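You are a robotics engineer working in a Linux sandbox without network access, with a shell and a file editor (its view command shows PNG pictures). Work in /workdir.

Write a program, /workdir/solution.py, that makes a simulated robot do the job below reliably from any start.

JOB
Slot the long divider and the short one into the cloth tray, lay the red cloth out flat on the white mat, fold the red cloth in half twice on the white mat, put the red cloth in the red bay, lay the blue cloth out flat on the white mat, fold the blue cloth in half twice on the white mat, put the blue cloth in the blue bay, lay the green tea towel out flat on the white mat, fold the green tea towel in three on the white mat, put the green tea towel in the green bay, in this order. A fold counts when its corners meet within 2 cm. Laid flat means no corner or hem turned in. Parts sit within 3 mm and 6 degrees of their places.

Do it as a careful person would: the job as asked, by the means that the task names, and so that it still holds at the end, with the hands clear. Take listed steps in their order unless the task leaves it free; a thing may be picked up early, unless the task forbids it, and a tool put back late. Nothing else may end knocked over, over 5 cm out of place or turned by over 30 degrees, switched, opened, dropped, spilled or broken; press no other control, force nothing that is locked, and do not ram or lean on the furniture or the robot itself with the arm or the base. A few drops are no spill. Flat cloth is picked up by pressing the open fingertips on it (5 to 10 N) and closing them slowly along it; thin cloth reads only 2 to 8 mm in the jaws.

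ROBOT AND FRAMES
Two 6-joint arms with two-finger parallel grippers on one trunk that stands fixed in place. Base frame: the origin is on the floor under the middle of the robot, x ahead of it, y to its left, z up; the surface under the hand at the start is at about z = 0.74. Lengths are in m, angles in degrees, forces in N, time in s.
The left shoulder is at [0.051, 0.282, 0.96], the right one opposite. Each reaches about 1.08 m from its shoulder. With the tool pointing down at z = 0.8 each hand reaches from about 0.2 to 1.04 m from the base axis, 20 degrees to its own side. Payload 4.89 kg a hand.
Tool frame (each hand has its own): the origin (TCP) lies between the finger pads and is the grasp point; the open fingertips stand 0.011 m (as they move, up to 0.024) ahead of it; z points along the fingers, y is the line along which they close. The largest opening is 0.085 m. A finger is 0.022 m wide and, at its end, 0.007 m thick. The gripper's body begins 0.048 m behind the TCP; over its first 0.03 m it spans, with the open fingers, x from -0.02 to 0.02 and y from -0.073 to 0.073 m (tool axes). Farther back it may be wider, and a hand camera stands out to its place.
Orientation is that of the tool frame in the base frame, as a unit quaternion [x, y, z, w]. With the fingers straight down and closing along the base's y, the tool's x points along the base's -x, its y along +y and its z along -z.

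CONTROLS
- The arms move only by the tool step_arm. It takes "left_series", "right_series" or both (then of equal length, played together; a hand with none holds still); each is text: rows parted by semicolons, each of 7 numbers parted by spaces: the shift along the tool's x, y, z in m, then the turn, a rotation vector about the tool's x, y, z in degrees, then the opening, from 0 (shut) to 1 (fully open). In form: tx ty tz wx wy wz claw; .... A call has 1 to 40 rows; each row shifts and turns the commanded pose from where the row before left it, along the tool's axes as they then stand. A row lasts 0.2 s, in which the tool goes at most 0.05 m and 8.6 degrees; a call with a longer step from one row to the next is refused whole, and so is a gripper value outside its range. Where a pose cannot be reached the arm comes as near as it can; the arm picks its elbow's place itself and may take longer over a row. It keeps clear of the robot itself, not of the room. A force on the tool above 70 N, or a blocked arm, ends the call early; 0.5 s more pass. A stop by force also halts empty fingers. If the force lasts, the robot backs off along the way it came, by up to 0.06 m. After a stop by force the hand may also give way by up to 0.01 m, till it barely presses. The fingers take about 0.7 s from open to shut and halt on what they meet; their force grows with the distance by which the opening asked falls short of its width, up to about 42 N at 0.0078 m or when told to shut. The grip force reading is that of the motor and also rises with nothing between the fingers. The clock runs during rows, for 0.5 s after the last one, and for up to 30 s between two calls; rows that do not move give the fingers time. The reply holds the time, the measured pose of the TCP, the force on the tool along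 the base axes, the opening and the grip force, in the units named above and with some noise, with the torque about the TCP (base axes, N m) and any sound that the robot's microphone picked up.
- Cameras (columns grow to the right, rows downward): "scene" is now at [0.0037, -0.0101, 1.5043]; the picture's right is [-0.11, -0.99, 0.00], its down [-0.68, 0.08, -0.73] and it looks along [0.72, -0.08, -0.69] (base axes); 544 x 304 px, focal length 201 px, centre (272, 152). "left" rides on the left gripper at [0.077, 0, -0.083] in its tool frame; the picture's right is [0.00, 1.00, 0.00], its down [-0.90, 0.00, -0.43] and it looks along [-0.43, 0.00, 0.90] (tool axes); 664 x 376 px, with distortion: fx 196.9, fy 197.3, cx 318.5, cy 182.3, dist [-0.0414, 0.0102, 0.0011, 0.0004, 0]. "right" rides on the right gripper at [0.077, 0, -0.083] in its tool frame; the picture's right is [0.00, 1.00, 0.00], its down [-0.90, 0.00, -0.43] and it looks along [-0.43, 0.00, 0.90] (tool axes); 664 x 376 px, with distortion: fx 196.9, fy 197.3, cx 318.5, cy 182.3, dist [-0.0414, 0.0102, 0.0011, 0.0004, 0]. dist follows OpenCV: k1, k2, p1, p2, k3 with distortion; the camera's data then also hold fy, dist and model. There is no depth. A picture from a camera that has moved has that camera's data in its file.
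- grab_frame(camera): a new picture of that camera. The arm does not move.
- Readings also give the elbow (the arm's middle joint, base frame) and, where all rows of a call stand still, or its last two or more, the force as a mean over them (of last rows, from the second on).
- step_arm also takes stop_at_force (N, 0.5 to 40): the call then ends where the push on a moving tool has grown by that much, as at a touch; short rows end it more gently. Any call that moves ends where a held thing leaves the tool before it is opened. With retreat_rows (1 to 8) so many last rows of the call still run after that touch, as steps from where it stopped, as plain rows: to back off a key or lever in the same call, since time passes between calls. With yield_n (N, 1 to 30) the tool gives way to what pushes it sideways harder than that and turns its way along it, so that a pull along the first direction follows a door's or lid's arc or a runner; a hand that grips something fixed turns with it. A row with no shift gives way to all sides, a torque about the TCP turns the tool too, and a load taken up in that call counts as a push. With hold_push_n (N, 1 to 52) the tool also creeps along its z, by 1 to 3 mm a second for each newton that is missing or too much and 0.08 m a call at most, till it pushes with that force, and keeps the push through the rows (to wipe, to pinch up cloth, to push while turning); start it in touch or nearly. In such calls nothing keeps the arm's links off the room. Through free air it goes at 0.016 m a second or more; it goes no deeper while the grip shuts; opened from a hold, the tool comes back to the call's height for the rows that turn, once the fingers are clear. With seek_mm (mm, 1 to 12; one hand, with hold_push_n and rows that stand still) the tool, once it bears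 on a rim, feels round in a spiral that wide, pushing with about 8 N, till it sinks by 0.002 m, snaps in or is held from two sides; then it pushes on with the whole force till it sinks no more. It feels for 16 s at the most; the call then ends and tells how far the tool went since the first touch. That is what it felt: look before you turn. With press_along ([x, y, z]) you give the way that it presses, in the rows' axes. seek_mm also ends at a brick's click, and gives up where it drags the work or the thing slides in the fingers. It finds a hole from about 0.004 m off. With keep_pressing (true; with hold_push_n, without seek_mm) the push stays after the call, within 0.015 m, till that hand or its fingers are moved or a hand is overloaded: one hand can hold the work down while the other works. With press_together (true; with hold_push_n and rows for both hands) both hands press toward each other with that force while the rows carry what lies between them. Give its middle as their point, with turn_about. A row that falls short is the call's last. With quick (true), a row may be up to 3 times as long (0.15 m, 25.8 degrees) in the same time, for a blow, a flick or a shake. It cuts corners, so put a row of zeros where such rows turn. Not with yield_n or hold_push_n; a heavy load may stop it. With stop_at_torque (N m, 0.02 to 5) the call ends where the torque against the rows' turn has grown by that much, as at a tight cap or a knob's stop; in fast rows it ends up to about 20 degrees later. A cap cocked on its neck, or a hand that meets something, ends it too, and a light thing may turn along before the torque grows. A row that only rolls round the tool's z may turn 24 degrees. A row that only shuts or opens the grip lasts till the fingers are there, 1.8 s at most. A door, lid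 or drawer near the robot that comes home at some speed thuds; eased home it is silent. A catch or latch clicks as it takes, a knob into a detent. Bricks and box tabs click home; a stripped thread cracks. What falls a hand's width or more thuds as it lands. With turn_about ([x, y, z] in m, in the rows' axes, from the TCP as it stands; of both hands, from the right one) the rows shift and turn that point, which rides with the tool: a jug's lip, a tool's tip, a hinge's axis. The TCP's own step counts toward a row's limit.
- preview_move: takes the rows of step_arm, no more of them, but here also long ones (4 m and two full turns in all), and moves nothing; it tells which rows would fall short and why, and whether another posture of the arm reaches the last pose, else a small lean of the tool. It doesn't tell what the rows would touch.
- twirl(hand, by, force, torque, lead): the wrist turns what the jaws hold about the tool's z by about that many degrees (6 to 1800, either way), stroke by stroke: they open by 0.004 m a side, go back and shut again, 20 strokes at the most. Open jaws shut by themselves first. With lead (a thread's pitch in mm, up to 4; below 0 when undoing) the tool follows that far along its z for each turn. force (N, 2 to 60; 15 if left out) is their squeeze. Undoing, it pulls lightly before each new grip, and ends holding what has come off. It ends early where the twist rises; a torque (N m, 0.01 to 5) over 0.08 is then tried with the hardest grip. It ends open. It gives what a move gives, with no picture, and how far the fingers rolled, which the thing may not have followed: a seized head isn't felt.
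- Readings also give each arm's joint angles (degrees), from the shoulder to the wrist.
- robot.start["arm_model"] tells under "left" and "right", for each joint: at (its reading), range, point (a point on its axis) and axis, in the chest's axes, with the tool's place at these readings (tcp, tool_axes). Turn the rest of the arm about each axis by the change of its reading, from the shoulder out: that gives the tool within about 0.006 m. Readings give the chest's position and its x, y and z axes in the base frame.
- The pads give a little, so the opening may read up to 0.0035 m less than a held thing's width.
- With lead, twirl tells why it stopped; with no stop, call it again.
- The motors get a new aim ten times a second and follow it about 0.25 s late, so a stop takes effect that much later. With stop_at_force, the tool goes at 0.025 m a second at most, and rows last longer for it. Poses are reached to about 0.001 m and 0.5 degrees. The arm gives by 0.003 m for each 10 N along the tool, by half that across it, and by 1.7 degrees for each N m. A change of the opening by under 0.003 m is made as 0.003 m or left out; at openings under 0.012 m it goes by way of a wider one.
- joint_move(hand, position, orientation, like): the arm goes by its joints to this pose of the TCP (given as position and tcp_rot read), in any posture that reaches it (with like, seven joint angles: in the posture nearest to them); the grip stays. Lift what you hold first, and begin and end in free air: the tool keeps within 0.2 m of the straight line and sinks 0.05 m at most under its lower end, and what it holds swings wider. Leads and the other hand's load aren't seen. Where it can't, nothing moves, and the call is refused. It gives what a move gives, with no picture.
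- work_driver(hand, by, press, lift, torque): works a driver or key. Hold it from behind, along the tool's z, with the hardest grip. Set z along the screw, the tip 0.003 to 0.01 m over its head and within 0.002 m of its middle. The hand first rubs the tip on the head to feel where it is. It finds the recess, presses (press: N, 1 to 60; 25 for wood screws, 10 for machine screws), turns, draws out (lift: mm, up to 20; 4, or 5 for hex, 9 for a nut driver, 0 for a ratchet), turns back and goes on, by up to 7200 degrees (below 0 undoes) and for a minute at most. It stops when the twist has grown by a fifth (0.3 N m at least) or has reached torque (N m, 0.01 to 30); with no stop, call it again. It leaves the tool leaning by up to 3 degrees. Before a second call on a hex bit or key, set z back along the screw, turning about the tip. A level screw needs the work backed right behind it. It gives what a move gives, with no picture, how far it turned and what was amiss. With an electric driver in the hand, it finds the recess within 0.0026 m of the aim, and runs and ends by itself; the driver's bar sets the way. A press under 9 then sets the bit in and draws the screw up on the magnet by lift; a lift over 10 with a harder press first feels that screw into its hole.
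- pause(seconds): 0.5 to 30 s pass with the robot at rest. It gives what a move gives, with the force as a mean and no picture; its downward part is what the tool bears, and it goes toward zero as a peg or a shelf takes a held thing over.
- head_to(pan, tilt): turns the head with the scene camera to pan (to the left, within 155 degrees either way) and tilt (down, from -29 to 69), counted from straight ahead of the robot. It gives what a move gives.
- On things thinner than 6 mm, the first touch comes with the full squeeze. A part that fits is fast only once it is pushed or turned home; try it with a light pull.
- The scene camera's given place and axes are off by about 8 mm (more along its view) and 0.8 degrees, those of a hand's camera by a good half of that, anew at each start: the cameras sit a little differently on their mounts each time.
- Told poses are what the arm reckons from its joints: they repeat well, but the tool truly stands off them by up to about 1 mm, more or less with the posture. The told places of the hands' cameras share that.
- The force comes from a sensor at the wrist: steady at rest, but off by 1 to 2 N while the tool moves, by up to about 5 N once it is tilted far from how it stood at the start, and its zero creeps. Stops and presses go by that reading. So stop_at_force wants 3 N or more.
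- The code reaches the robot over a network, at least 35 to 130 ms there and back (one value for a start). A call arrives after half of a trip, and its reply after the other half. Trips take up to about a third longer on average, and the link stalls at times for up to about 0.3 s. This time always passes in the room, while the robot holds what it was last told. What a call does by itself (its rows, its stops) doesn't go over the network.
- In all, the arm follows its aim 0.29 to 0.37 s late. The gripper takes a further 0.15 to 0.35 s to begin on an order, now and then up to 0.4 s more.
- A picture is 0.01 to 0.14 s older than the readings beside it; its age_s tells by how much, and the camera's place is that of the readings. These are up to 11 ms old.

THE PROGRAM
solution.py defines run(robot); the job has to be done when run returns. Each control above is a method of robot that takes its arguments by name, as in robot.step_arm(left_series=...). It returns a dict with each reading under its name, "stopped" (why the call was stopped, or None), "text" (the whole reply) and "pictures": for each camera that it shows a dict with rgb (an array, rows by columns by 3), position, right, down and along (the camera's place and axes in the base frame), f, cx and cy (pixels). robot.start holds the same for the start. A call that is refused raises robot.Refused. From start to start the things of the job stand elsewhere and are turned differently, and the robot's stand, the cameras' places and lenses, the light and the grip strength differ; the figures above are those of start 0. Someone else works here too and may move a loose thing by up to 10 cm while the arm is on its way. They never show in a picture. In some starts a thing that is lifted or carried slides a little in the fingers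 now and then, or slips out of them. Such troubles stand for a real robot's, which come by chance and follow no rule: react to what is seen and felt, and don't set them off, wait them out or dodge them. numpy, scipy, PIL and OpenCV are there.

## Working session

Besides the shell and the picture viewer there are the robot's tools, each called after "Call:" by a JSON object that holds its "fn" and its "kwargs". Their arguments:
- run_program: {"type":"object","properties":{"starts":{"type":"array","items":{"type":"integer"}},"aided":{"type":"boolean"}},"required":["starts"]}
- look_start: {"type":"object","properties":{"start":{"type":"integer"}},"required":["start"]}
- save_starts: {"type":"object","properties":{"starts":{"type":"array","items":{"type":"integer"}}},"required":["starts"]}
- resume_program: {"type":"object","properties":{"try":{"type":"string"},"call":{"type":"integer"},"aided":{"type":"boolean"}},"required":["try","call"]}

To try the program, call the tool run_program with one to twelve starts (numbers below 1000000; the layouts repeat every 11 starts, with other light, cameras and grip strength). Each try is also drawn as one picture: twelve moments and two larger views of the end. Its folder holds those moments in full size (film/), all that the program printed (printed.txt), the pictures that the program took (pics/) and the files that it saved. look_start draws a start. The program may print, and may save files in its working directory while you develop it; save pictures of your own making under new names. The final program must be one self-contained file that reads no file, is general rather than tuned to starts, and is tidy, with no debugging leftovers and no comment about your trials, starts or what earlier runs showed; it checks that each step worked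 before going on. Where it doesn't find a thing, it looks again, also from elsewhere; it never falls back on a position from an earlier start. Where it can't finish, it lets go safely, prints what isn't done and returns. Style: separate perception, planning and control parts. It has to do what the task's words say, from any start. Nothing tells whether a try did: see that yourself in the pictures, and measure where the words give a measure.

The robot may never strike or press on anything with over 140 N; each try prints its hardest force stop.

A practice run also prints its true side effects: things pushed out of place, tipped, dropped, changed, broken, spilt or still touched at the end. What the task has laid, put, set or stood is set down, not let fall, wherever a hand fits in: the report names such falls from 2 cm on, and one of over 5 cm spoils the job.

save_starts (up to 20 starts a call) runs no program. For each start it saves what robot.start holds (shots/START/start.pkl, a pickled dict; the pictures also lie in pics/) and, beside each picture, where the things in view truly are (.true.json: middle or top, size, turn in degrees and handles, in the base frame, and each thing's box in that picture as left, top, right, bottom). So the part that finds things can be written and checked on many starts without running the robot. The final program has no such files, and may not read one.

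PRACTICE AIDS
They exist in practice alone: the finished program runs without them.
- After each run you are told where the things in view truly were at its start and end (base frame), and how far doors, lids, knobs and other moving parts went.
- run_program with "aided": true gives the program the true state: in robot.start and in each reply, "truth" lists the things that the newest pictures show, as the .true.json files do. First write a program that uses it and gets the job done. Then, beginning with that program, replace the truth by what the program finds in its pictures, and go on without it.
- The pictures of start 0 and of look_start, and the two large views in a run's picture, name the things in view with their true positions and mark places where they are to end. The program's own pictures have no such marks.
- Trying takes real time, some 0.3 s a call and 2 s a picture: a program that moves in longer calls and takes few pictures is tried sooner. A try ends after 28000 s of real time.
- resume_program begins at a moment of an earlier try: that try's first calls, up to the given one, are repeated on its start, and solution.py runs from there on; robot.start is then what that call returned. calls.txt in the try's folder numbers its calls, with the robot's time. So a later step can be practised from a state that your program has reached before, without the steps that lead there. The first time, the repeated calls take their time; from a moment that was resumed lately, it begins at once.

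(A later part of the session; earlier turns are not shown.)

View /workdir/v/a.png

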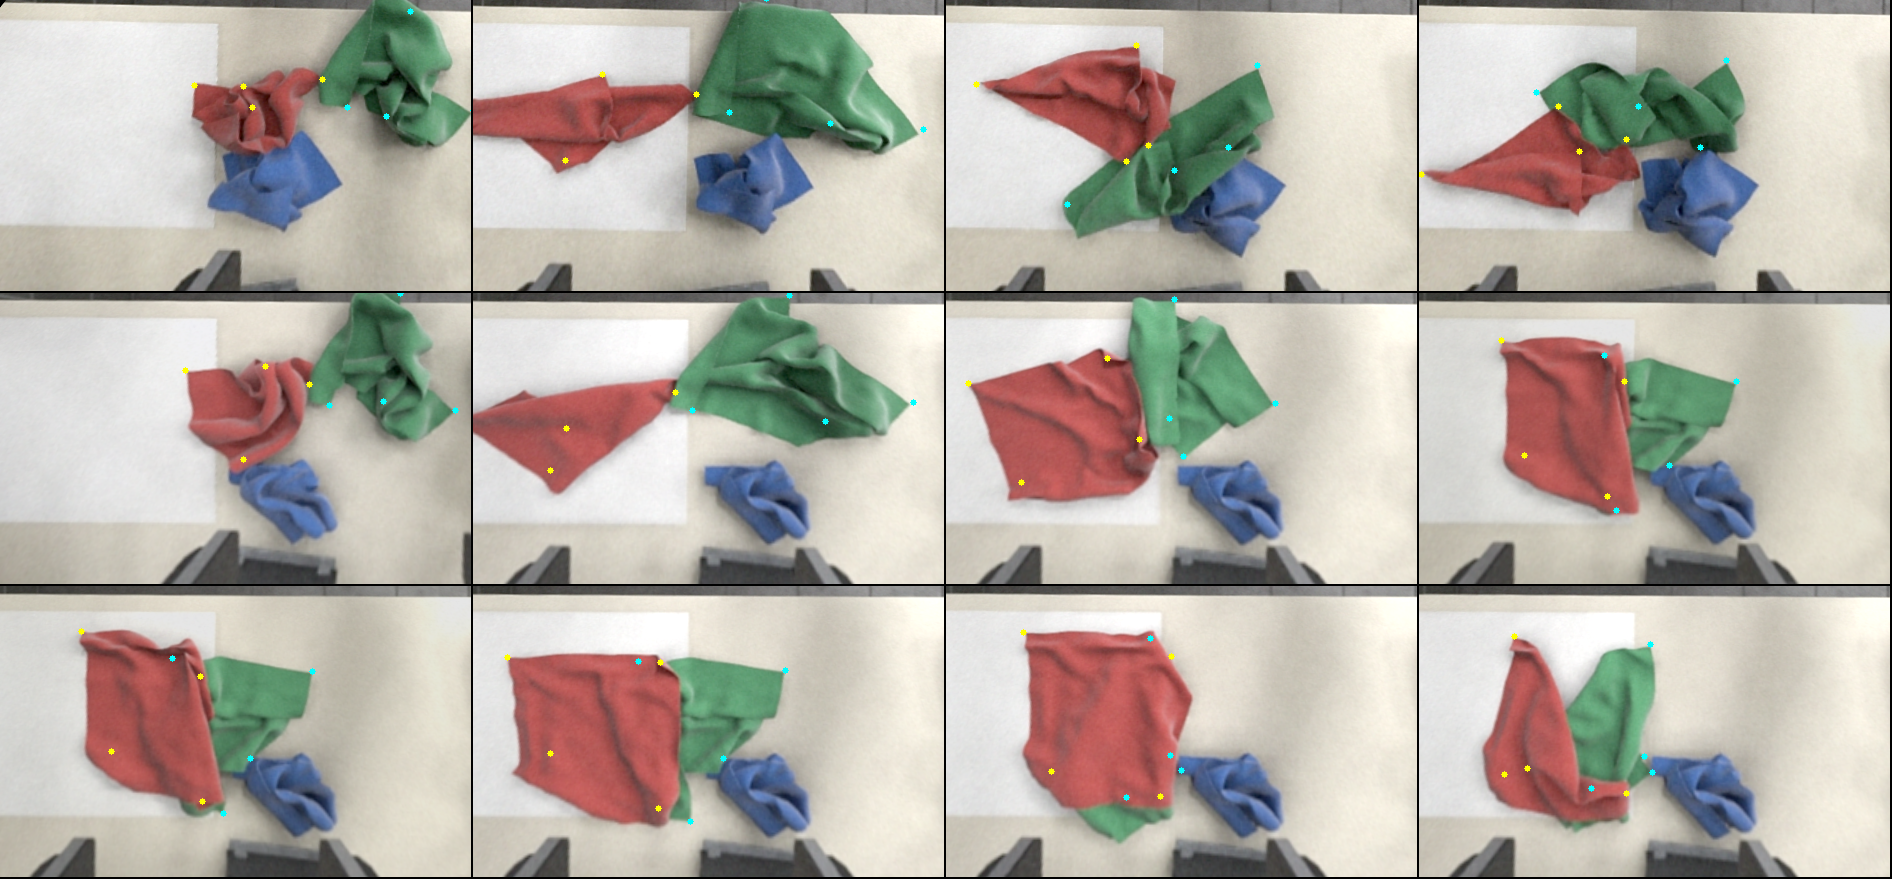

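```bash
cd /workdir; grep -n '' runs/012_start9/log.txt | sed -n '76,190p' | grep -v 'grab_frame\|o=0.085\|release' | cut -c1-235; echo; for s in 0 1 2 3 4 5 6 7 8 10; do echo -n "$s: "; grep -oE 'F=\[[^]]*, -([5-9]|[1-9][0-9])\.[0-9]\]' runs/012_start$s/log.txt | tr '\n' ' '; echo; done
```

```text
76:    * view red open 0.48 [[0.666, -0.171, 0.748], [0.742, -0.345, 0.744], [0.651, -0.522, 0.749], [0.781, -0.363, 0.743]] sides [0.19  0.199 0.205 0.224] top 0.764
77:   plan ends 0.33 cost 0.25 spin 2 draw 180 ['right', 'left']
78:[64] step_arm  4s t=138.0 l:[ 0.673 -0.201  0.779] o=0.034 F=[-0.3, 0.2, 0.3] r:[ 0.664 -0.493  0.779] o=0.0344 F=[-0.1, 0.1, 0.0] 
79:[65] step_arm  3s t=139.7 l:[ 0.674 -0.201  0.767] o=0.034 F=[-0.8, 0.9, 4.2] r:[ 0.665 -0.493  0.767] o=0.0349 F=[-0.3, -0.1, 6.0] 
80:[66] step_arm  12s t=144.4 l:[ 0.674 -0.201  0.768] o=0.0024 F=[0.7, -1.3, 5.2] r:[ 0.664 -0.494  0.768] o=0.0032 F=[0.3, 0.0, 6.6] 
81:[67] step_arm  9s t=147.2 l:[ 0.741 -0.212  0.956] o=0.0024 F=[0.5, -0.2, -1.0] r:[ 0.743 -0.504  0.954] o=0.0032 F=[-0.1, 0.0, -0.3] 
82:    * lifted red open 0.14 [[0.737, -0.186, 0.936], [0.711, -0.367, 0.796], [0.737, -0.533, 0.935], [0.733, -0.361, 0.79]] sides [0.23  0.218 0.225 0.228] top 0.949
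83:[68] step_arm  3s t=148.3 l:[ 0.742 -0.21   0.959] o=0.0024 F=[0.0, -0.5, -1.1] r:[ 0.742 -0.507  0.958] o=0.0032 F=[0.4, -0.1, -0.3] 
84:[69] step_arm  20s t=153.4 l:[ 0.676 -0.21   0.774] o=0.0024 F=[-0.5, -0.2, -0.5] r:[ 0.675 -0.506  0.774] o=0.0032 F=[0.4, -0.2, 0.3] 
85:    * laid red open 0.42 [[0.672, -0.181, 0.758], [0.743, -0.359, 0.743], [0.67, -0.535, 0.755], [0.813, -0.362, 0.743]] sides [0.192 0.191 0.225 0.23 ] top 0.768
87:[70] step_arm  4s t=155.7 l:[ 0.677 -0.21   0.834] o=0.0508 F=[0.5, 0.4, -0.3] r:[ 0.675 -0.506  0.834] o=0.0512 F=[0.2, 0.3, -0.3] 
91:    * view red open 0.49 [[0.663, -0.183, 0.744], [0.743, -0.359, 0.744], [0.658, -0.536, 0.745], [0.813, -0.362, 0.743]] sides [0.193 0.196 0.233 0.234] top 0.756
92:   plan part 0.88 cost 0.74 spin -41 draw 0 ['right', 'left']
93:[74] step_arm  4s t=162.9 l:[ 0.691 -0.25   0.781] o=0.034 F=[-0.3, 0.2, -0.2] r:[ 0.79  -0.364  0.78 ] o=0.0336 F=[0.3, 0.1, 0.1] 
94:[75] step_arm  4s t=164.7 l:[ 0.691 -0.25   0.768] o=0.034 F=[-0.2, 1.2, 3.8] r:[ 0.789 -0.363  0.768] o=0.034 F=[-1.4, 0.5, 8.9] 
95:[76] step_arm  26s t=173.8 l:[ 0.691 -0.252  0.77 ] o=0.0032 F=[-1.7, -1.4, 5.1] r:[ 0.789 -0.364  0.769] o=0.0 F=[-0.8, -1.5, 8.8] 
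96:[77] step_arm  8s t=176.9 l:[ 0.684 -0.242  0.824] o=0.0512 F=[0.6, 0.0, -0.9] r:[ 0.789 -0.364  0.825] o=0.0517 F=[0.0, -0.1, -0.8] 
100:    * view red open 0.48 [[0.672, -0.18, 0.744], [0.745, -0.356, 0.745], [0.648, -0.526, 0.743], [0.815, -0.363, 0.743]] sides [0.191 0.196 0.233 0.232] top 0.756
101:   plan part 0.65 cost 0.73 spin -40 draw 0 ['right', 'left']
102:[81] step_arm  3s t=183.7 l:[ 0.695 -0.248  0.782] o=0.0344 F=[0.1, 0.2, 0.5] r:[ 0.789 -0.363  0.779] o=0.034 F=[-0.3, 0.2, -0.3] 
103:[82] step_arm  3s t=185.4 l:[ 0.694 -0.246  0.768] o=0.0344 F=[-1.0, -0.4, 3.5] r:[ 0.79  -0.362  0.768] o=0.0344 F=[-1.3, -0.7, 7.6] 
104:[83] step_arm  21s t=194.5 l:[ 0.694 -0.247  0.769] o=0.0088 F=[-0.6, -1.4, 6.1] r:[ 0.79  -0.362  0.77 ] o=0.0024 F=[-0.4, -1.4, 8.4] 
105:[84] step_arm  6s t=196.7 l:[ 0.688 -0.256  0.915] o=0.0 F=[0.6, 0.1, -0.7] r:[ 0.782 -0.372  0.911] o=0.0024 F=[-1.2, 1.2, -2.7] stopped in row 6 (left hand): the held thing left the tool; the commanded pose is now the measured on
106:[85] step_arm  9s t=200.3 l:[ 0.644 -0.182  1.009] o=0.0 F=[-0.1, 0.0, -0.5] r:[ 0.646 -0.331  1.003] o=0.0015 F=[13.2, 5.0, -41.3] 
107:    * lifted red open 0.24 [[0.709, -0.363, 0.753], [0.68, -0.392, 0.747], [0.698, -0.399, 0.786], [0.649, -0.361, 0.979]] sides [0.041 0.044 0.203 0.234] top 0.986
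108:[86] step_arm  6s t=202.1 l:[ 0.531 -0.181  0.966] o=0.0 F=[0.1, -0.3, 0.0] r:[ 0.53  -0.333  0.97 ] o=0.0 F=[-0.1, -0.2, 0.0] stopped in row 6 (right hand): the held thing left the tool; the commanded pose is now the measured one
109:    * laid red open 0.33 [[0.64, -0.388, 0.744], [0.601, -0.418, 0.746], [0.574, -0.408, 0.577], [0.549, -0.234, 0.649]] sides [0.049 0.171 0.19  0.203] top 0.768
111:[87] step_arm  4s t=205.2 l:[ 0.532 -0.171  1.024] o=0.0508 F=[0.5, 0.0, -1.2] r:[ 0.53  -0.332  1.03 ] o=0.0508 F=[-0.4, -0.2, -0.2] 
115:    * view red open 0.33 [[0.64, -0.388, 0.744], [0.601, -0.418, 0.746], [0.572, -0.405, 0.575], [0.547, -0.231, 0.651]] sides [0.049 0.174 0.192 0.205] top 0.768
116:   plan part 0.26 cost 1.93 spin 89 draw -90 ['right', 'left']
117:[91] step_arm  5s t=214.3 l:[ 0.586 -0.337  0.781] o=0.034 F=[-0.3, 0.4, 0.1] r:[ 0.589 -0.451  0.781] o=0.0336 F=[-0.3, 0.0, 0.0] 
118:[92] step_arm  4s t=216.0 l:[ 0.588 -0.337  0.768] o=0.034 F=[-1.4, -0.1, 3.3] r:[ 0.589 -0.452  0.768] o=0.034 F=[-0.8, 0.1, 5.1] 
119:[93] step_arm  15s t=221.1 l:[ 0.588 -0.337  0.769] o=0.002 F=[1.0, 0.0, 3.7] r:[ 0.589 -0.452  0.769] o=0.0032 F=[-0.5, 0.5, 7.2] 
120:[94] step_arm  8s t=223.2 l:[ 0.62  -0.325  0.933] o=0.0 F=[-0.4, -0.3, -1.9] r:[ 0.62  -0.433  0.917] o=0.0013 F=[-0.1, -0.3, -1.6] stopped in row 8 (left hand): the held thing left the tool; the commanded pose is now the measured
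121:[95] step_arm  5s t=225.0 l:[ 0.652 -0.297  1.01 ] o=0.0 F=[-0.2, 0.0, -1.0] r:[ 0.663 -0.408  1.009] o=0.0 F=[-0.4, 0.1, -0.6] stopped in row 5 (right hand): the held thing left the tool; the commanded pose is now the measured one
122:[96] step_arm  3s t=227.3 l:[ 0.644 -0.281  1.067] o=0.0508 F=[0.7, -0.5, -1.8] r:[ 0.664 -0.429  1.064] o=0.0517 F=[-0.4, -0.3, -0.5] 
126:    * view red open 0.37 [[0.634, -0.318, 0.778], [0.668, -0.52, 0.747], [0.589, -0.556, 0.742], [0.552, -0.403, 0.614]] sides [0.207 0.087 0.203 0.202] top 0.778
127:   plan ends 0.25 cost 0.4 spin 13 draw 0 ['right', 'left']
128:[100] step_arm  6s t=236.7 l:[ 0.626 -0.357  0.781] o=0.034 F=[-0.1, -0.3, -1.2] r:[ 0.587 -0.524  0.778] o=0.034 F=[-0.3, 0.2, -0.2] 
129:[101] step_arm  4s t=238.5 l:[ 0.627 -0.358  0.769] o=0.0344 F=[-0.2, 0.1, 4.5] r:[ 0.588 -0.526  0.767] o=0.0344 F=[0.0, 0.1, 7.1] 
130:[102] step_arm  13s t=242.8 l:[ 0.627 -0.358  0.77 ] o=0.0032 F=[1.1, -1.0, 5.0] r:[ 0.588 -0.526  0.768] o=0.0032 F=[-1.1, 0.2, 6.9] 
131:[103] step_arm  11s t=245.7 l:[ 0.667 -0.331  0.956] o=0.0 F=[0.4, -0.3, -1.9] r:[ 0.632 -0.492  0.94 ] o=0.0024 F=[-1.0, 5.5, -13.1] stopped in row 9 (left hand): the held thing left the tool; the commanded pose is now the measure
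132:[104] step_arm  4s t=247.5 l:[ 0.643 -0.211  0.959] o=0.0 F=[0.0, -0.8, -1.7] r:[ 0.643 -0.386  0.96 ] o=0.0024 F=[-2.7, -3.5, -23.0] 
133:    * lifted red open 0.16 [[0.668, -0.42, 0.758], [0.69, -0.384, 0.845], [0.653, -0.416, 0.945], [0.606, -0.499, 0.745]] sides [0.097 0.111 0.222 0.101] top 0.948
134:[105] step_arm  14s t=251.6 l:[ 0.806 -0.212  0.776] o=0.0 F=[0.3, 0.0, -1.9] r:[ 0.805 -0.38   0.778] o=0.0032 F=[-14.4, -2.0, 5.1] 
135:    * laid red open 0.29 [[0.658, -0.421, 0.745], [0.714, -0.413, 0.743], [0.817, -0.41, 0.743], [0.6, -0.481, 0.762]] sides [0.057 0.103 0.229 0.085] top 0.782
137:[106] step_arm  10s t=254.7 l:[ 0.803 -0.19   0.831] o=0.0508 F=[0.0, -1.1, -2.3] r:[ 0.808 -0.38   0.838] o=0.0512 F=[-0.3, 0.1, -0.5] 
141:    * view red open 0.32 [[0.644, -0.426, 0.749], [0.685, -0.421, 0.744], [0.794, -0.407, 0.743], [0.581, -0.486, 0.764]] sides [0.042 0.11  0.228 0.088] top 0.787
142:   plan one 0.16 cost 0.12 spin -42 draw 90 ['right']
144:[111] step_arm  5s t=266.1 r:[ 0.615 -0.379  0.779] o=0.034 F=[-0.2, 0.0, 0.5] 
145:[112] step_arm  6s t=267.9 r:[ 0.615 -0.379  0.768] o=0.0344 F=[0.2, -0.5, 9.9] 
146:[113] step_arm  13s t=271.0 r:[ 0.616 -0.379  0.771] o=0.0071 F=[0.6, -1.1, 11.4] 
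147:[114] step_arm  10s t=273.4 r:[ 0.651 -0.408  1.028] o=0.0 F=[-0.1, 0.0, -0.5] stopped in row 10 (right hand): the held thing left the tool; the commanded pose is now the measured one
148:[115] step_arm  3s t=275.7 r:[ 0.651 -0.409  1.089] o=0.0512 F=[-0.4, -0.2, -0.2] 
152:    * view red open 0.31 [[0.652, -0.388, 0.752], [0.678, -0.42, 0.744], [0.772, -0.448, 0.743], [0.572, -0.446, 0.768]] sides [0.042 0.098 0.202 0.1  ] top 0.789
153:   plan ends 0.23 cost 2.87 spin -46 draw 60 ['right', 'left']
154:[119] step_arm  6s t=284.8 l:[ 0.579 -0.428  0.781] o=0.0336 F=[0.3, 1.5, -1.0] r:[ 0.754 -0.377  0.78 ] o=0.0336 F=[-0.3, -0.2, 0.3] 
155:[120] step_arm  6s t=286.5 l:[ 0.579 -0.428  0.769] o=0.034 F=[0.4, 1.1, 5.7] r:[ 0.752 -0.378  0.768] o=0.034 F=[0.5, 0.6, 7.4] 
156:[121] step_arm  38s t=295.4 l:[ 0.58  -0.428  0.769] o=0.0024 F=[0.1, 1.6, 5.0] r:[ 0.752 -0.378  0.769] o=0.0056 F=[-0.4, -0.7, 8.6] 
157:[122] step_arm  13s t=298.8 l:[ 0.575 -0.447  0.949] o=0.0024 F=[6.5, 0.3, -15.6] r:[ 0.723 -0.533  0.942] o=0.002 F=[-11.5, 12.8, -20.4] 
158:    * lifted red open 0.22 [[0.684, -0.408, 0.746], [0.717, -0.53, 0.788], [0.716, -0.539, 0.841], [0.579, -0.453, 0.933]] sides [0.133 0.054 0.186 0.219] top 0.942
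159:[123] step_arm  3s t=300.1 l:[ 0.573 -0.444  0.946] o=0.0024 F=[4.9, -0.4, -11.1] r:[ 0.723 -0.532  0.938] o=0.002 F=[-6.3, 6.3, -10.4] stopped in row 3 (left hand): the force on the tool changed by as much as was asked; the comman
160:[124] step_arm  12s t=303.9 l:[ 0.698 -0.237  0.777] o=0.0024 F=[0.1, -5.5, -1.3] r:[ 0.849 -0.325  0.778] o=0.002 F=[-12.9, -5.9, 0.1] 
161:    * laid red open 0.44 [[0.73, -0.413, 0.745], [0.815, -0.449, 0.749], [0.814, -0.4, 0.745], [0.702, -0.244, 0.762]] sides [0.092 0.049 0.193 0.172] top 0.77
163:[125] step_arm  9s t=306.8 l:[ 0.675 -0.204  0.821] o=0.0508 F=[0.7, -1.0, -3.4] r:[ 0.852 -0.324  0.839] o=0.0512 F=[0.2, -0.1, -0.9] 
167:    * view red open 0.46 [[0.724, -0.418, 0.744], [0.813, -0.467, 0.748], [0.787, -0.411, 0.749], [0.695, -0.246, 0.76]] sides [0.102 0.062 0.189 0.175] top 0.767
168:   plan part 0.29 cost 0.66 spin 3 draw 180 ['left', 'right']
169:[129] step_arm  8s t=315.2 l:[ 0.688 -0.259  0.781] o=0.034 F=[0.4, -0.3, -0.3] r:[ 0.679 -0.394  0.779] o=0.0344 F=[-0.4, -0.2, 0.2] 
170:[130] step_arm  6s t=316.9 l:[ 0.688 -0.258  0.768] o=0.0344 F=[0.6, -0.6, 4.6] r:[ 0.68  -0.394  0.768] o=0.0349 F=[-0.1, -0.1, 8.9] 
171:[131] step_arm  38s t=327.0 l:[ 0.688 -0.259  0.769] o=0.0064 F=[-0.6, -1.8, 5.6] r:[ 0.679 -0.393  0.77 ] o=0.0064 F=[-1.3, 0.2, 9.0] 
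172:[132] step_arm  6s t=328.9 l:[ 0.699 -0.273  0.877] o=0.0032 F=[-1.1, -3.0, -3.2] r:[ 0.692 -0.405  0.877] o=0.0 F=[-0.4, 0.3, -0.7] stopped in row 4 (right hand): the held thing left the tool; the commanded pose is now the measure
173:[133] step_arm  10s t=332.3 l:[ 0.74  -0.196  0.991] o=0.002 F=[-1.9, -14.6, -35.2] r:[ 0.741 -0.326  1.009] o=0.0 F=[0.0, -0.2, -0.2] 
174:    * lifted red open 0.26 [[0.772, -0.305, 0.775], [0.835, -0.348, 0.746], [0.742, -0.148, 0.799], [0.74, -0.181, 0.974]] sides [0.082 0.227 0.178 0.237] top 0.982
175:[134] step_arm  6s t=334.2 l:[ 0.874 -0.184  1.022] o=0.0 F=[0.3, -0.1, -2.7] r:[ 0.872 -0.325  1.009] o=0.0 F=[-0.5, -0.3, -0.3] stopped in row 6 (left hand): the held thing left the tool; the commanded pose is now the measured on
176:    * laid red open 0.31 [[0.795, -0.299, 0.758], [0.831, -0.355, 0.746], [0.859, -0.172, 0.743], [0.705, -0.231, 0.748]] sides [0.068 0.185 0.165 0.113] top 0.796
178:[135] step_arm  3s t=337.6 l:[ 0.841 -0.158  1.064] o=0.0771 F=[0.3, -0.3, -3.2] r:[ 0.869 -0.325  1.067] o=0.0764 F=[0.1, 0.0, -0.1] 
182:    * view red open 0.31 [[0.795, -0.299, 0.758], [0.831, -0.355, 0.746], [0.859, -0.172, 0.743], [0.705, -0.231, 0.748]] sides [0.068 0.185 0.165 0.113] top 0.796
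183:   plan part 0.54 cost 2.84 spin 14 draw 0 ['right', 'left']
184:[139] step_arm  10s t=346.1 l:[ 0.837 -0.229  0.78 ] o=0.034 F=[0.7, -1.4, -2.8] r:[ 0.808 -0.338  0.779] o=0.034 F=[-0.2, 0.2, -0.5] 
185:[140] step_arm  6s t=347.8 l:[ 0.836 -0.228  0.77 ] o=0.034 F=[-0.4, -1.3, 3.3] r:[ 0.81  -0.337  0.767] o=0.034 F=[-1.4, -0.1, 6.5] 
186:[141] step_arm  73s t=361.8 l:[ 0.836 -0.229  0.771] o=0.0071 F=[-0.6, -1.9, 3.7] r:[ 0.81  -0.337  0.768] o=0.0024 F=[0.2, -0.8, 4.1] 
187:[142] step_arm  13s t=364.5 l:[ 0.79  -0.223  0.97 ] o=0.0024 F=[-0.7, -4.4, -17.1] r:[ 0.769 -0.329  0.997] o=0.0 F=[0.4, -0.5, -2.5] stopped in row 10 (right hand): the held thing left the tool; the commanded pose is now the meas
188:[143] step_arm  7s t=366.2 l:[ 0.74  -0.212  1.002] o=0.0 F=[0.9, -2.5, -4.1] r:[ 0.723 -0.322  1.009] o=0.0 F=[0.3, -0.2, -1.9] stopped in row 6 (left hand): the force on the tool passed its limit at 70 N (the readings are from af
189:[144] step_arm  4s t=368.8 l:[ 0.731 -0.177  1.04 ] o=0.0517 F=[0.7, -1.4, -3.5] r:[ 0.724 -0.32   1.071] o=0.0508 F=[0.2, 0.1, -0.7] 

0: 
1: 
2: F=[16.8, -30.1, -12.1] F=[15.4, -41.5, -15.1] F=[-1.3, -39.5, -22.1] 
3: 
4: 
5: 
6: 
7: 
8: 
10: F=[-13.6, 28.8, -6.9] F=[6.2, -28.0, -7.6] 
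```

```bash
cd /workdir; ls -la . dev; wc -l dev/*.py; cat dev/build.sh
```

```text
.:
total 100
drwxr-xr-x  9 agent agent  4096 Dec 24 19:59 .
drwxr-xr-x 22 root  root   4096 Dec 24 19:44 ..
drwxr-xr-x  2 agent agent  4096 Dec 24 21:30 __pycache__
drwxr-xr-x  2 agent agent  4096 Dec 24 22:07 dev
drwxr-xr-x  2 agent agent  4096 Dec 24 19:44 pics
drwxr-xr-x 45 agent agent  4096 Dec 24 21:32 runs
drwxr-xr-x 13 agent agent  4096 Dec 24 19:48 shots
-rw-r--r--  1 agent agent 65071 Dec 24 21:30 solution.py
drwxr-xr-x  3 agent agent  4096 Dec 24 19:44 start0
drwxr-xr-x  2 agent agent  4096 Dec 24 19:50 v

dev:
total 188
drwxr-xr-x 2 agent agent  4096 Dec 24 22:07 .
drwxr-xr-x 9 agent agent  4096 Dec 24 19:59 ..
-rw-r--r-- 1 agent agent  3114 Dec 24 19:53 base0.py
-rwxr-xr-x 1 agent agent   185 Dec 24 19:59 build.sh
-rw-r--r-- 1 agent agent  1671 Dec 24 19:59 dbg.py
-rw-r--r-- 1 agent agent  1133 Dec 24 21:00 devlib.py
-rw-r--r-- 1 agent agent  1100 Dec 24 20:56 draw.py
-rw-r--r-- 1 agent agent  2018 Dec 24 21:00 fake.py
-rw-r--r-- 1 agent agent  1273 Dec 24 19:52 kin.py
-rw-r--r-- 1 agent agent  1314 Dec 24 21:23 load.py
-rw-r--r-- 1 agent agent   710 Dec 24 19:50 mont.py
-rw-r--r-- 1 agent agent   588 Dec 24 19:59 p0_head.py
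-rw-r--r-- 1 agent agent  5046 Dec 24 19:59 p1_geom.py
-rw-r--r-- 1 agent agent  4178 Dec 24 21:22 p2_cam.py
-rw-r--r-- 1 agent agent  7714 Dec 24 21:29 p2b_cloth.py
-rw-r--r-- 1 agent agent  6930 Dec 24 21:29 p2c_bench.py
-rw-r--r-- 1 agent agent  5301 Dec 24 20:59 p3_plan.py
-rw-r--r-- 1 agent agent 13176 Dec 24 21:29 p3b_cloth.py
-rw-r--r-- 1 agent agent  4114 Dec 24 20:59 p4_ctl.py
-rw-r--r-- 1 agent agent  2482 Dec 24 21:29 p4b_mover.py
-rw-r--r-- 1 agent agent  6462 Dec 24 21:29 p5_cloth.py
-rw-r--r-- 1 agent agent  1742 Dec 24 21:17 pstat.py
-rw-r--r-- 1 agent agent   397 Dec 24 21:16 rows.py
-rw-r--r-- 1 agent agent   474 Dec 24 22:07 seq.py
-rwxr-xr-x 1 agent agent   347 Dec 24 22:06 sum.sh
-rw-r--r-- 1 agent agent  1976 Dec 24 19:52 t1.py
-rw-r--r-- 1 agent agent   753 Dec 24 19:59 t2.py
-rw-r--r-- 1 agent agent  2199 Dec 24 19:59 x2.py
-rw-r--r-- 1 agent agent  1481 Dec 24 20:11 x3.py
-rw-r--r-- 1 agent agent  8426 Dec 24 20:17 x4.py
-rw-r--r-- 1 agent agent  2902 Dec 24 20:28 x5.py
-rw-r--r-- 1 agent agent  1661 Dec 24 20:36 x6.py
-rw-r--r-- 1 agent agent  3020 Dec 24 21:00 x7.py
-rw-r--r-- 1 agent agent  5176 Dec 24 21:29 x8.py
   60 dev/base0.py
   31 dev/dbg.py
   14 dev/devlib.py
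   16 dev/draw.py
   29 dev/fake.py
   28 dev/kin.py
   23 dev/load.py
   12 dev/mont.py
   21 dev/p0_head.py
  136 dev/p1_geom.py
   86 dev/p2_cam.py
  160 dev/p2b_cloth.py
  139 dev/p2c_bench.py
  106 dev/p3_plan.py
  252 dev/p3b_cloth.py
   91 dev/p4_ctl.py
   59 dev/p4b_mover.py
  120 dev/p5_cloth.py
   26 dev/pstat.py
    7 dev/rows.py
    9 dev/seq.py
   33 dev/t1.py
   14 dev/t2.py
   33 dev/x2.py
   22 dev/x3.py
  144 dev/x4.py
   53 dev/x5.py
   26 dev/x6.py
   46 dev/x7.py
   68 dev/x8.py
 1864 total
#!/bin/bash
# usage: build.sh [extra files]; the parts first, then the extras
cd /workdir; cat dev/p[0-9]*.py "$@" > solution.py; python3 -m py_compile solution.py && wc -l solution.py
```

```bash
cd /workdir; cat dev/p0_head.py dev/p1_geom.py dev/p2_cam.py
```

```text
"""Slots two dividers into a tray, then spreads, folds and stows three cloths with a two-armed robot.

The file has five parts: geometry, perception, planning, control and the job itself.
Lengths are in metres and angles in degrees, in the robot's base frame.
"""
import itertools
from dataclasses import dataclass

import cv2
import numpy as np
from scipy import ndimage, optimize
from scipy.spatial.transform import Rotation

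SIDES = ("left", "right")
UP = np.array([0.0, 0.0, 1.0])
MAX_OPENING = 0.085


class Setback(Exception):
    """A step did not work; it may be tried again."""


# ======================================================================================
# Geometry
# ======================================================================================

def unit(v):
    v = np.asarray(v, float)
    return v / (np.linalg.norm(v, axis=-1, keepdims=True) + 1e-12)


def length(v):
    return float(np.linalg.norm(v))


def at_height(xy, z):
    return np.array([xy[0], xy[1], z], float)


def heading(angle):
    """The level unit vector at this angle from the base's x axis."""
    return np.array([np.cos(np.radians(angle)), np.sin(np.radians(angle)), 0.0])


def bearing(v):
    return float(np.degrees(np.arctan2(v[1], v[0])))


def wrap(angle, period=360.0):
    return (angle + period / 2) % period - period / 2


def left_of(v):
    """A plane vector turned by a quarter turn anticlockwise."""
    return np.array([-v[1], v[0]])


def turn(axis, angle):
    return Rotation.from_rotvec(unit(axis) * angle, degrees=True).as_matrix()


def tool_down(yaw=0.0, pitch=0.0, roll=0.0):
    """Fingers down with the camera behind them as seen along yaw; pitch swings the fingers ahead, roll to the left."""
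    return Rotation.from_euler("ZYX", [yaw, -pitch, roll], degrees=True).as_matrix() @ np.diag([-1.0, 1.0, -1.0])


@dataclass
class Pose:
    p: np.ndarray
    R: np.ndarray

    def __matmul__(self, other):
        if isinstance(other, Pose):
            return Pose(self.p + self.R @ other.p, self.R @ other.R)
        return np.asarray(other, float) @ self.R.T + self.p

    def inverse(self):
        return Pose(-self.R.T @ self.p, self.R.T)

    def shifted(self, shift):
        return Pose(self.p + shift, self.R)

    def raised(self, height):
        return self.shifted(height * UP)

    def backed(self, distance):
        return self.shifted(-distance * self.R[:, 2])

    def angle_to(self, other):
        return float(np.degrees(np.arccos(np.clip((np.trace(self.R.T @ other.R) - 1) / 2, -1, 1))))

    def towards(self, other, share):
        spin = Rotation.from_matrix(self.R.T @ other.R).as_rotvec()
        return Pose(self.p + share * (other.p - self.p), self.R @ Rotation.from_rotvec(share * spin).as_matrix())


@dataclass
class Posture:
    """How an arm stands: the reach it has to spare, its wrist angles and a hull of balls round its links."""
    slack: float
    wrist_bend: float
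    wrist_roll: float
    balls: np.ndarray
    radii: np.ndarray


class ArmModel:
    """Closed-form posture of a six-joint arm with three parallel middle axes, elbow up."""

    HAND_BALLS = np.array([[0, 0, -0.25, 0.048], [0, 0, -0.20, 0.045], [0, 0, -0.15, 0.045], [0, 0, -0.10, 0.042],
                           [0.075, 0, -0.10, 0.03], [0, 0.035, -0.055, 0.025], [0, -0.035, -0.055, 0.025],
                           [0, 0, -0.01, 0.02]])

    def __init__(self, model, chest):
        points, axes = np.array(model["point"]) + chest, np.array(model["axis"])
        across = unit(axes[1])

        def in_plane(v):
            return length(v - across * (v @ across))

        self.base = points[0]
        self.upper = in_plane(points[3] - points[1])
        self.fore = in_plane(points[4] - points[3])
        self.offset = float((points[5] - self.base) @ across)
        self.wrist = abs(float((points[6] - points[5]) @ axes[5]))
        self.hand = abs(float((np.array(model["tcp"]) + chest - points[5]) @ axes[6]))

    def posture(self, pose):
        axis = pose.R[:, 2]
        centre = pose.p - self.hand * axis
        out = (centre - self.base)[:2]
        swing = np.arctan2(out[1], out[0]) - np.arcsin(np.clip(self.offset / max(length(out), 1e-6), -1, 1))
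        ahead = np.array([np.cos(swing), np.sin(swing), 0.0])
        across = np.array([-ahead[1], ahead[0], 0.0])
        link = np.cross(axis, across)
        bend = float(np.degrees(np.arcsin(min(1.0, length(link)))))
        link = unit(link)
        knuckle = centre - self.wrist * link
        forearm_end = knuckle - self.offset * across
        r, z = (forearm_end - self.base) @ ahead, forearm_end[2] - self.base[2]
        span = np.hypot(r, z)
        lift = np.arctan2(z, r) + np.arccos(
            np.clip((self.upper ** 2 + span ** 2 - self.fore ** 2) / (2 * self.upper * span), -1, 1))
        elbow = self.base + self.upper * (np.cos(lift) * ahead + np.sin(lift) * UP)
        roll = np.degrees(np.arctan2(np.cross(link, pose.R[:, 0]) @ axis, -link @ pose.R[:, 0]))
        balls = np.vstack([np.linspace(self.base, elbow, 5) + self.offset * across,
                           np.linspace(elbow, forearm_end, 6), knuckle, pose @ self.HAND_BALLS[:, :3]])
        radii = np.r_[[0.075] * 5, 0.075, [0.05] * 4, 0.068, 0.06, self.HAND_BALLS[:, 3]]
        slack = min(self.upper + self.fore - span, span - 0.22)
        return Posture(float(slack), bend, float(roll), balls, radii)


def gap_between(a, b):
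    """The free distance between two arms' postures."""
    apart = np.linalg.norm(a.balls[:, None] - b.balls[None], axis=2)
    return float((apart - a.radii[:, None] - b.radii[None]).min())


# ======================================================================================
# Perception
# ======================================================================================

def white_balanced(rgb):
    """The picture scaled so that the whitest of its bright surfaces reads 200 in each channel."""
    coarse = cv2.blur(rgb, (7, 7))[::3, ::3].reshape(-1, 3).astype(float)
    bright = coarse[coarse.min(axis=1) >= 0.78 * np.percentile(coarse.min(axis=1), 97)]
    coolness = bright[:, 2] / (bright[:, 0] + 1)
    plain = coolness <= 1.2 * np.percentile(coolness, 25)
    white = np.median(bright[plain & (coolness >= np.percentile(coolness[plain], 80))], axis=0)
    return (rgb * (200 / np.maximum(white, 20))).astype(np.float32)


class Picture:
    """A picture with its camera model; mount corrects the told place of the camera in its own axes."""

    def __init__(self, data, mount=None):
        self.rgb = white_balanced(np.asarray(data["rgb"]))
        axes = np.array([data["right"], data["down"], data["along"]], float).T
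        self.told = Pose(np.array(data["position"], float), Rotation.from_matrix(axes).as_matrix())
        self.pose = self.told if mount is None else self.told @ mount
        self.focal = np.array([data["f"], data.get("fy", data["f"])], float)
        self.centre = np.array([data["cx"], data["cy"]], float)
        self.dist = np.array(data.get("dist", [0.0] * 5), float)

    def _distort(self, q):
        k1, k2, p1, p2, k3 = self.dist
        x, y = q[..., 0], q[..., 1]
        r2 = np.minimum(x * x + y * y, 5.0)
        gain = 1 + r2 * (k1 + r2 * (k2 + r2 * k3))
        return np.stack([x * gain + 2 * p1 * x * y + p2 * (r2 + 2 * x * x),
                         y * gain + p1 * (r2 + 2 * y * y) + 2 * p2 * x * y], -1)

    def project(self, points, pose=None):
        pose = pose or self.pose
        local = (np.asarray(points, float) - pose.p) @ pose.R
        return self._distort(local[..., :2] / np.maximum(local[..., 2:], 1e-4)) * self.focal + self.centre

    def rays(self, pixels):
        seen = (np.asarray(pixels, float) - self.centre) / self.focal
        q = seen.copy()
        for _ in range(12):
            q += seen - self._distort(q)
        return unit(np.concatenate([q, np.ones_like(q[..., :1])], -1)) @ self.pose.R.T

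    def on_plane(self, pixels, z):
        rays = self.rays(pixels)
        return self.pose.p + rays * ((z - self.pose.p[2]) / np.minimum(rays[..., 2:], -1e-3))

    def sample(self, image, points, outside=0.0):
        """The values of an image of this picture's size where these points (rows by columns by 3) show."""
        px = self.project(points).astype(np.float32)
        return cv2.remap(image.astype(np.float32), px[..., 0], px[..., 1], cv2.INTER_LINEAR,
                         borderMode=cv2.BORDER_CONSTANT, borderValue=(outside,) * 4)


class Grid:
    """A square raster on a level plane; rows run along x and columns along y."""

    def __init__(self, centre, half, cell):
        self.cell = cell
        self.count = int(round(2 * half / cell))
        self.origin = np.asarray(centre[:2], float) - half

    def points(self, z):
        x, y = np.meshgrid(np.arange(self.count), np.arange(self.count), indexing="ij")
        return np.stack([self.origin[0] + x * self.cell, self.origin[1] + y * self.cell, np.full(x.shape, z)], -1)

    def to_world(self, pixels):
        return self.origin + np.asarray(pixels, float)[..., ::-1] * self.cell

    def to_pixels(self, xy):
        return ((np.asarray(xy, float)[..., :2] - self.origin) / self.cell)[..., ::-1]


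def colour_score(rgb, colour):
    """How strongly each pixel of a white-balanced picture shows red, green or blue; above 1 it counts as that colour."""
    r, g, b = np.moveaxis(cv2.GaussianBlur(rgb, (0, 0), 0.7), -1, 0)
    if colour == "red":
        return (r - np.maximum(g, b) - 1.5 * np.maximum(g - b - 0.06 * r, 0)) / (8 + 0.24 * np.minimum(r, 95))
    if colour == "green":
        return (g - np.maximum(r, 0.5 * (r + b)) - 2 * np.maximum(b - g, 0)) / (4 + 0.14 * np.minimum(g, 70))
    return (b - 0.5 * (r + g) - 2 * np.maximum(g - b, 0)) / (6 + 0.15 * np.minimum(b, 90))
```

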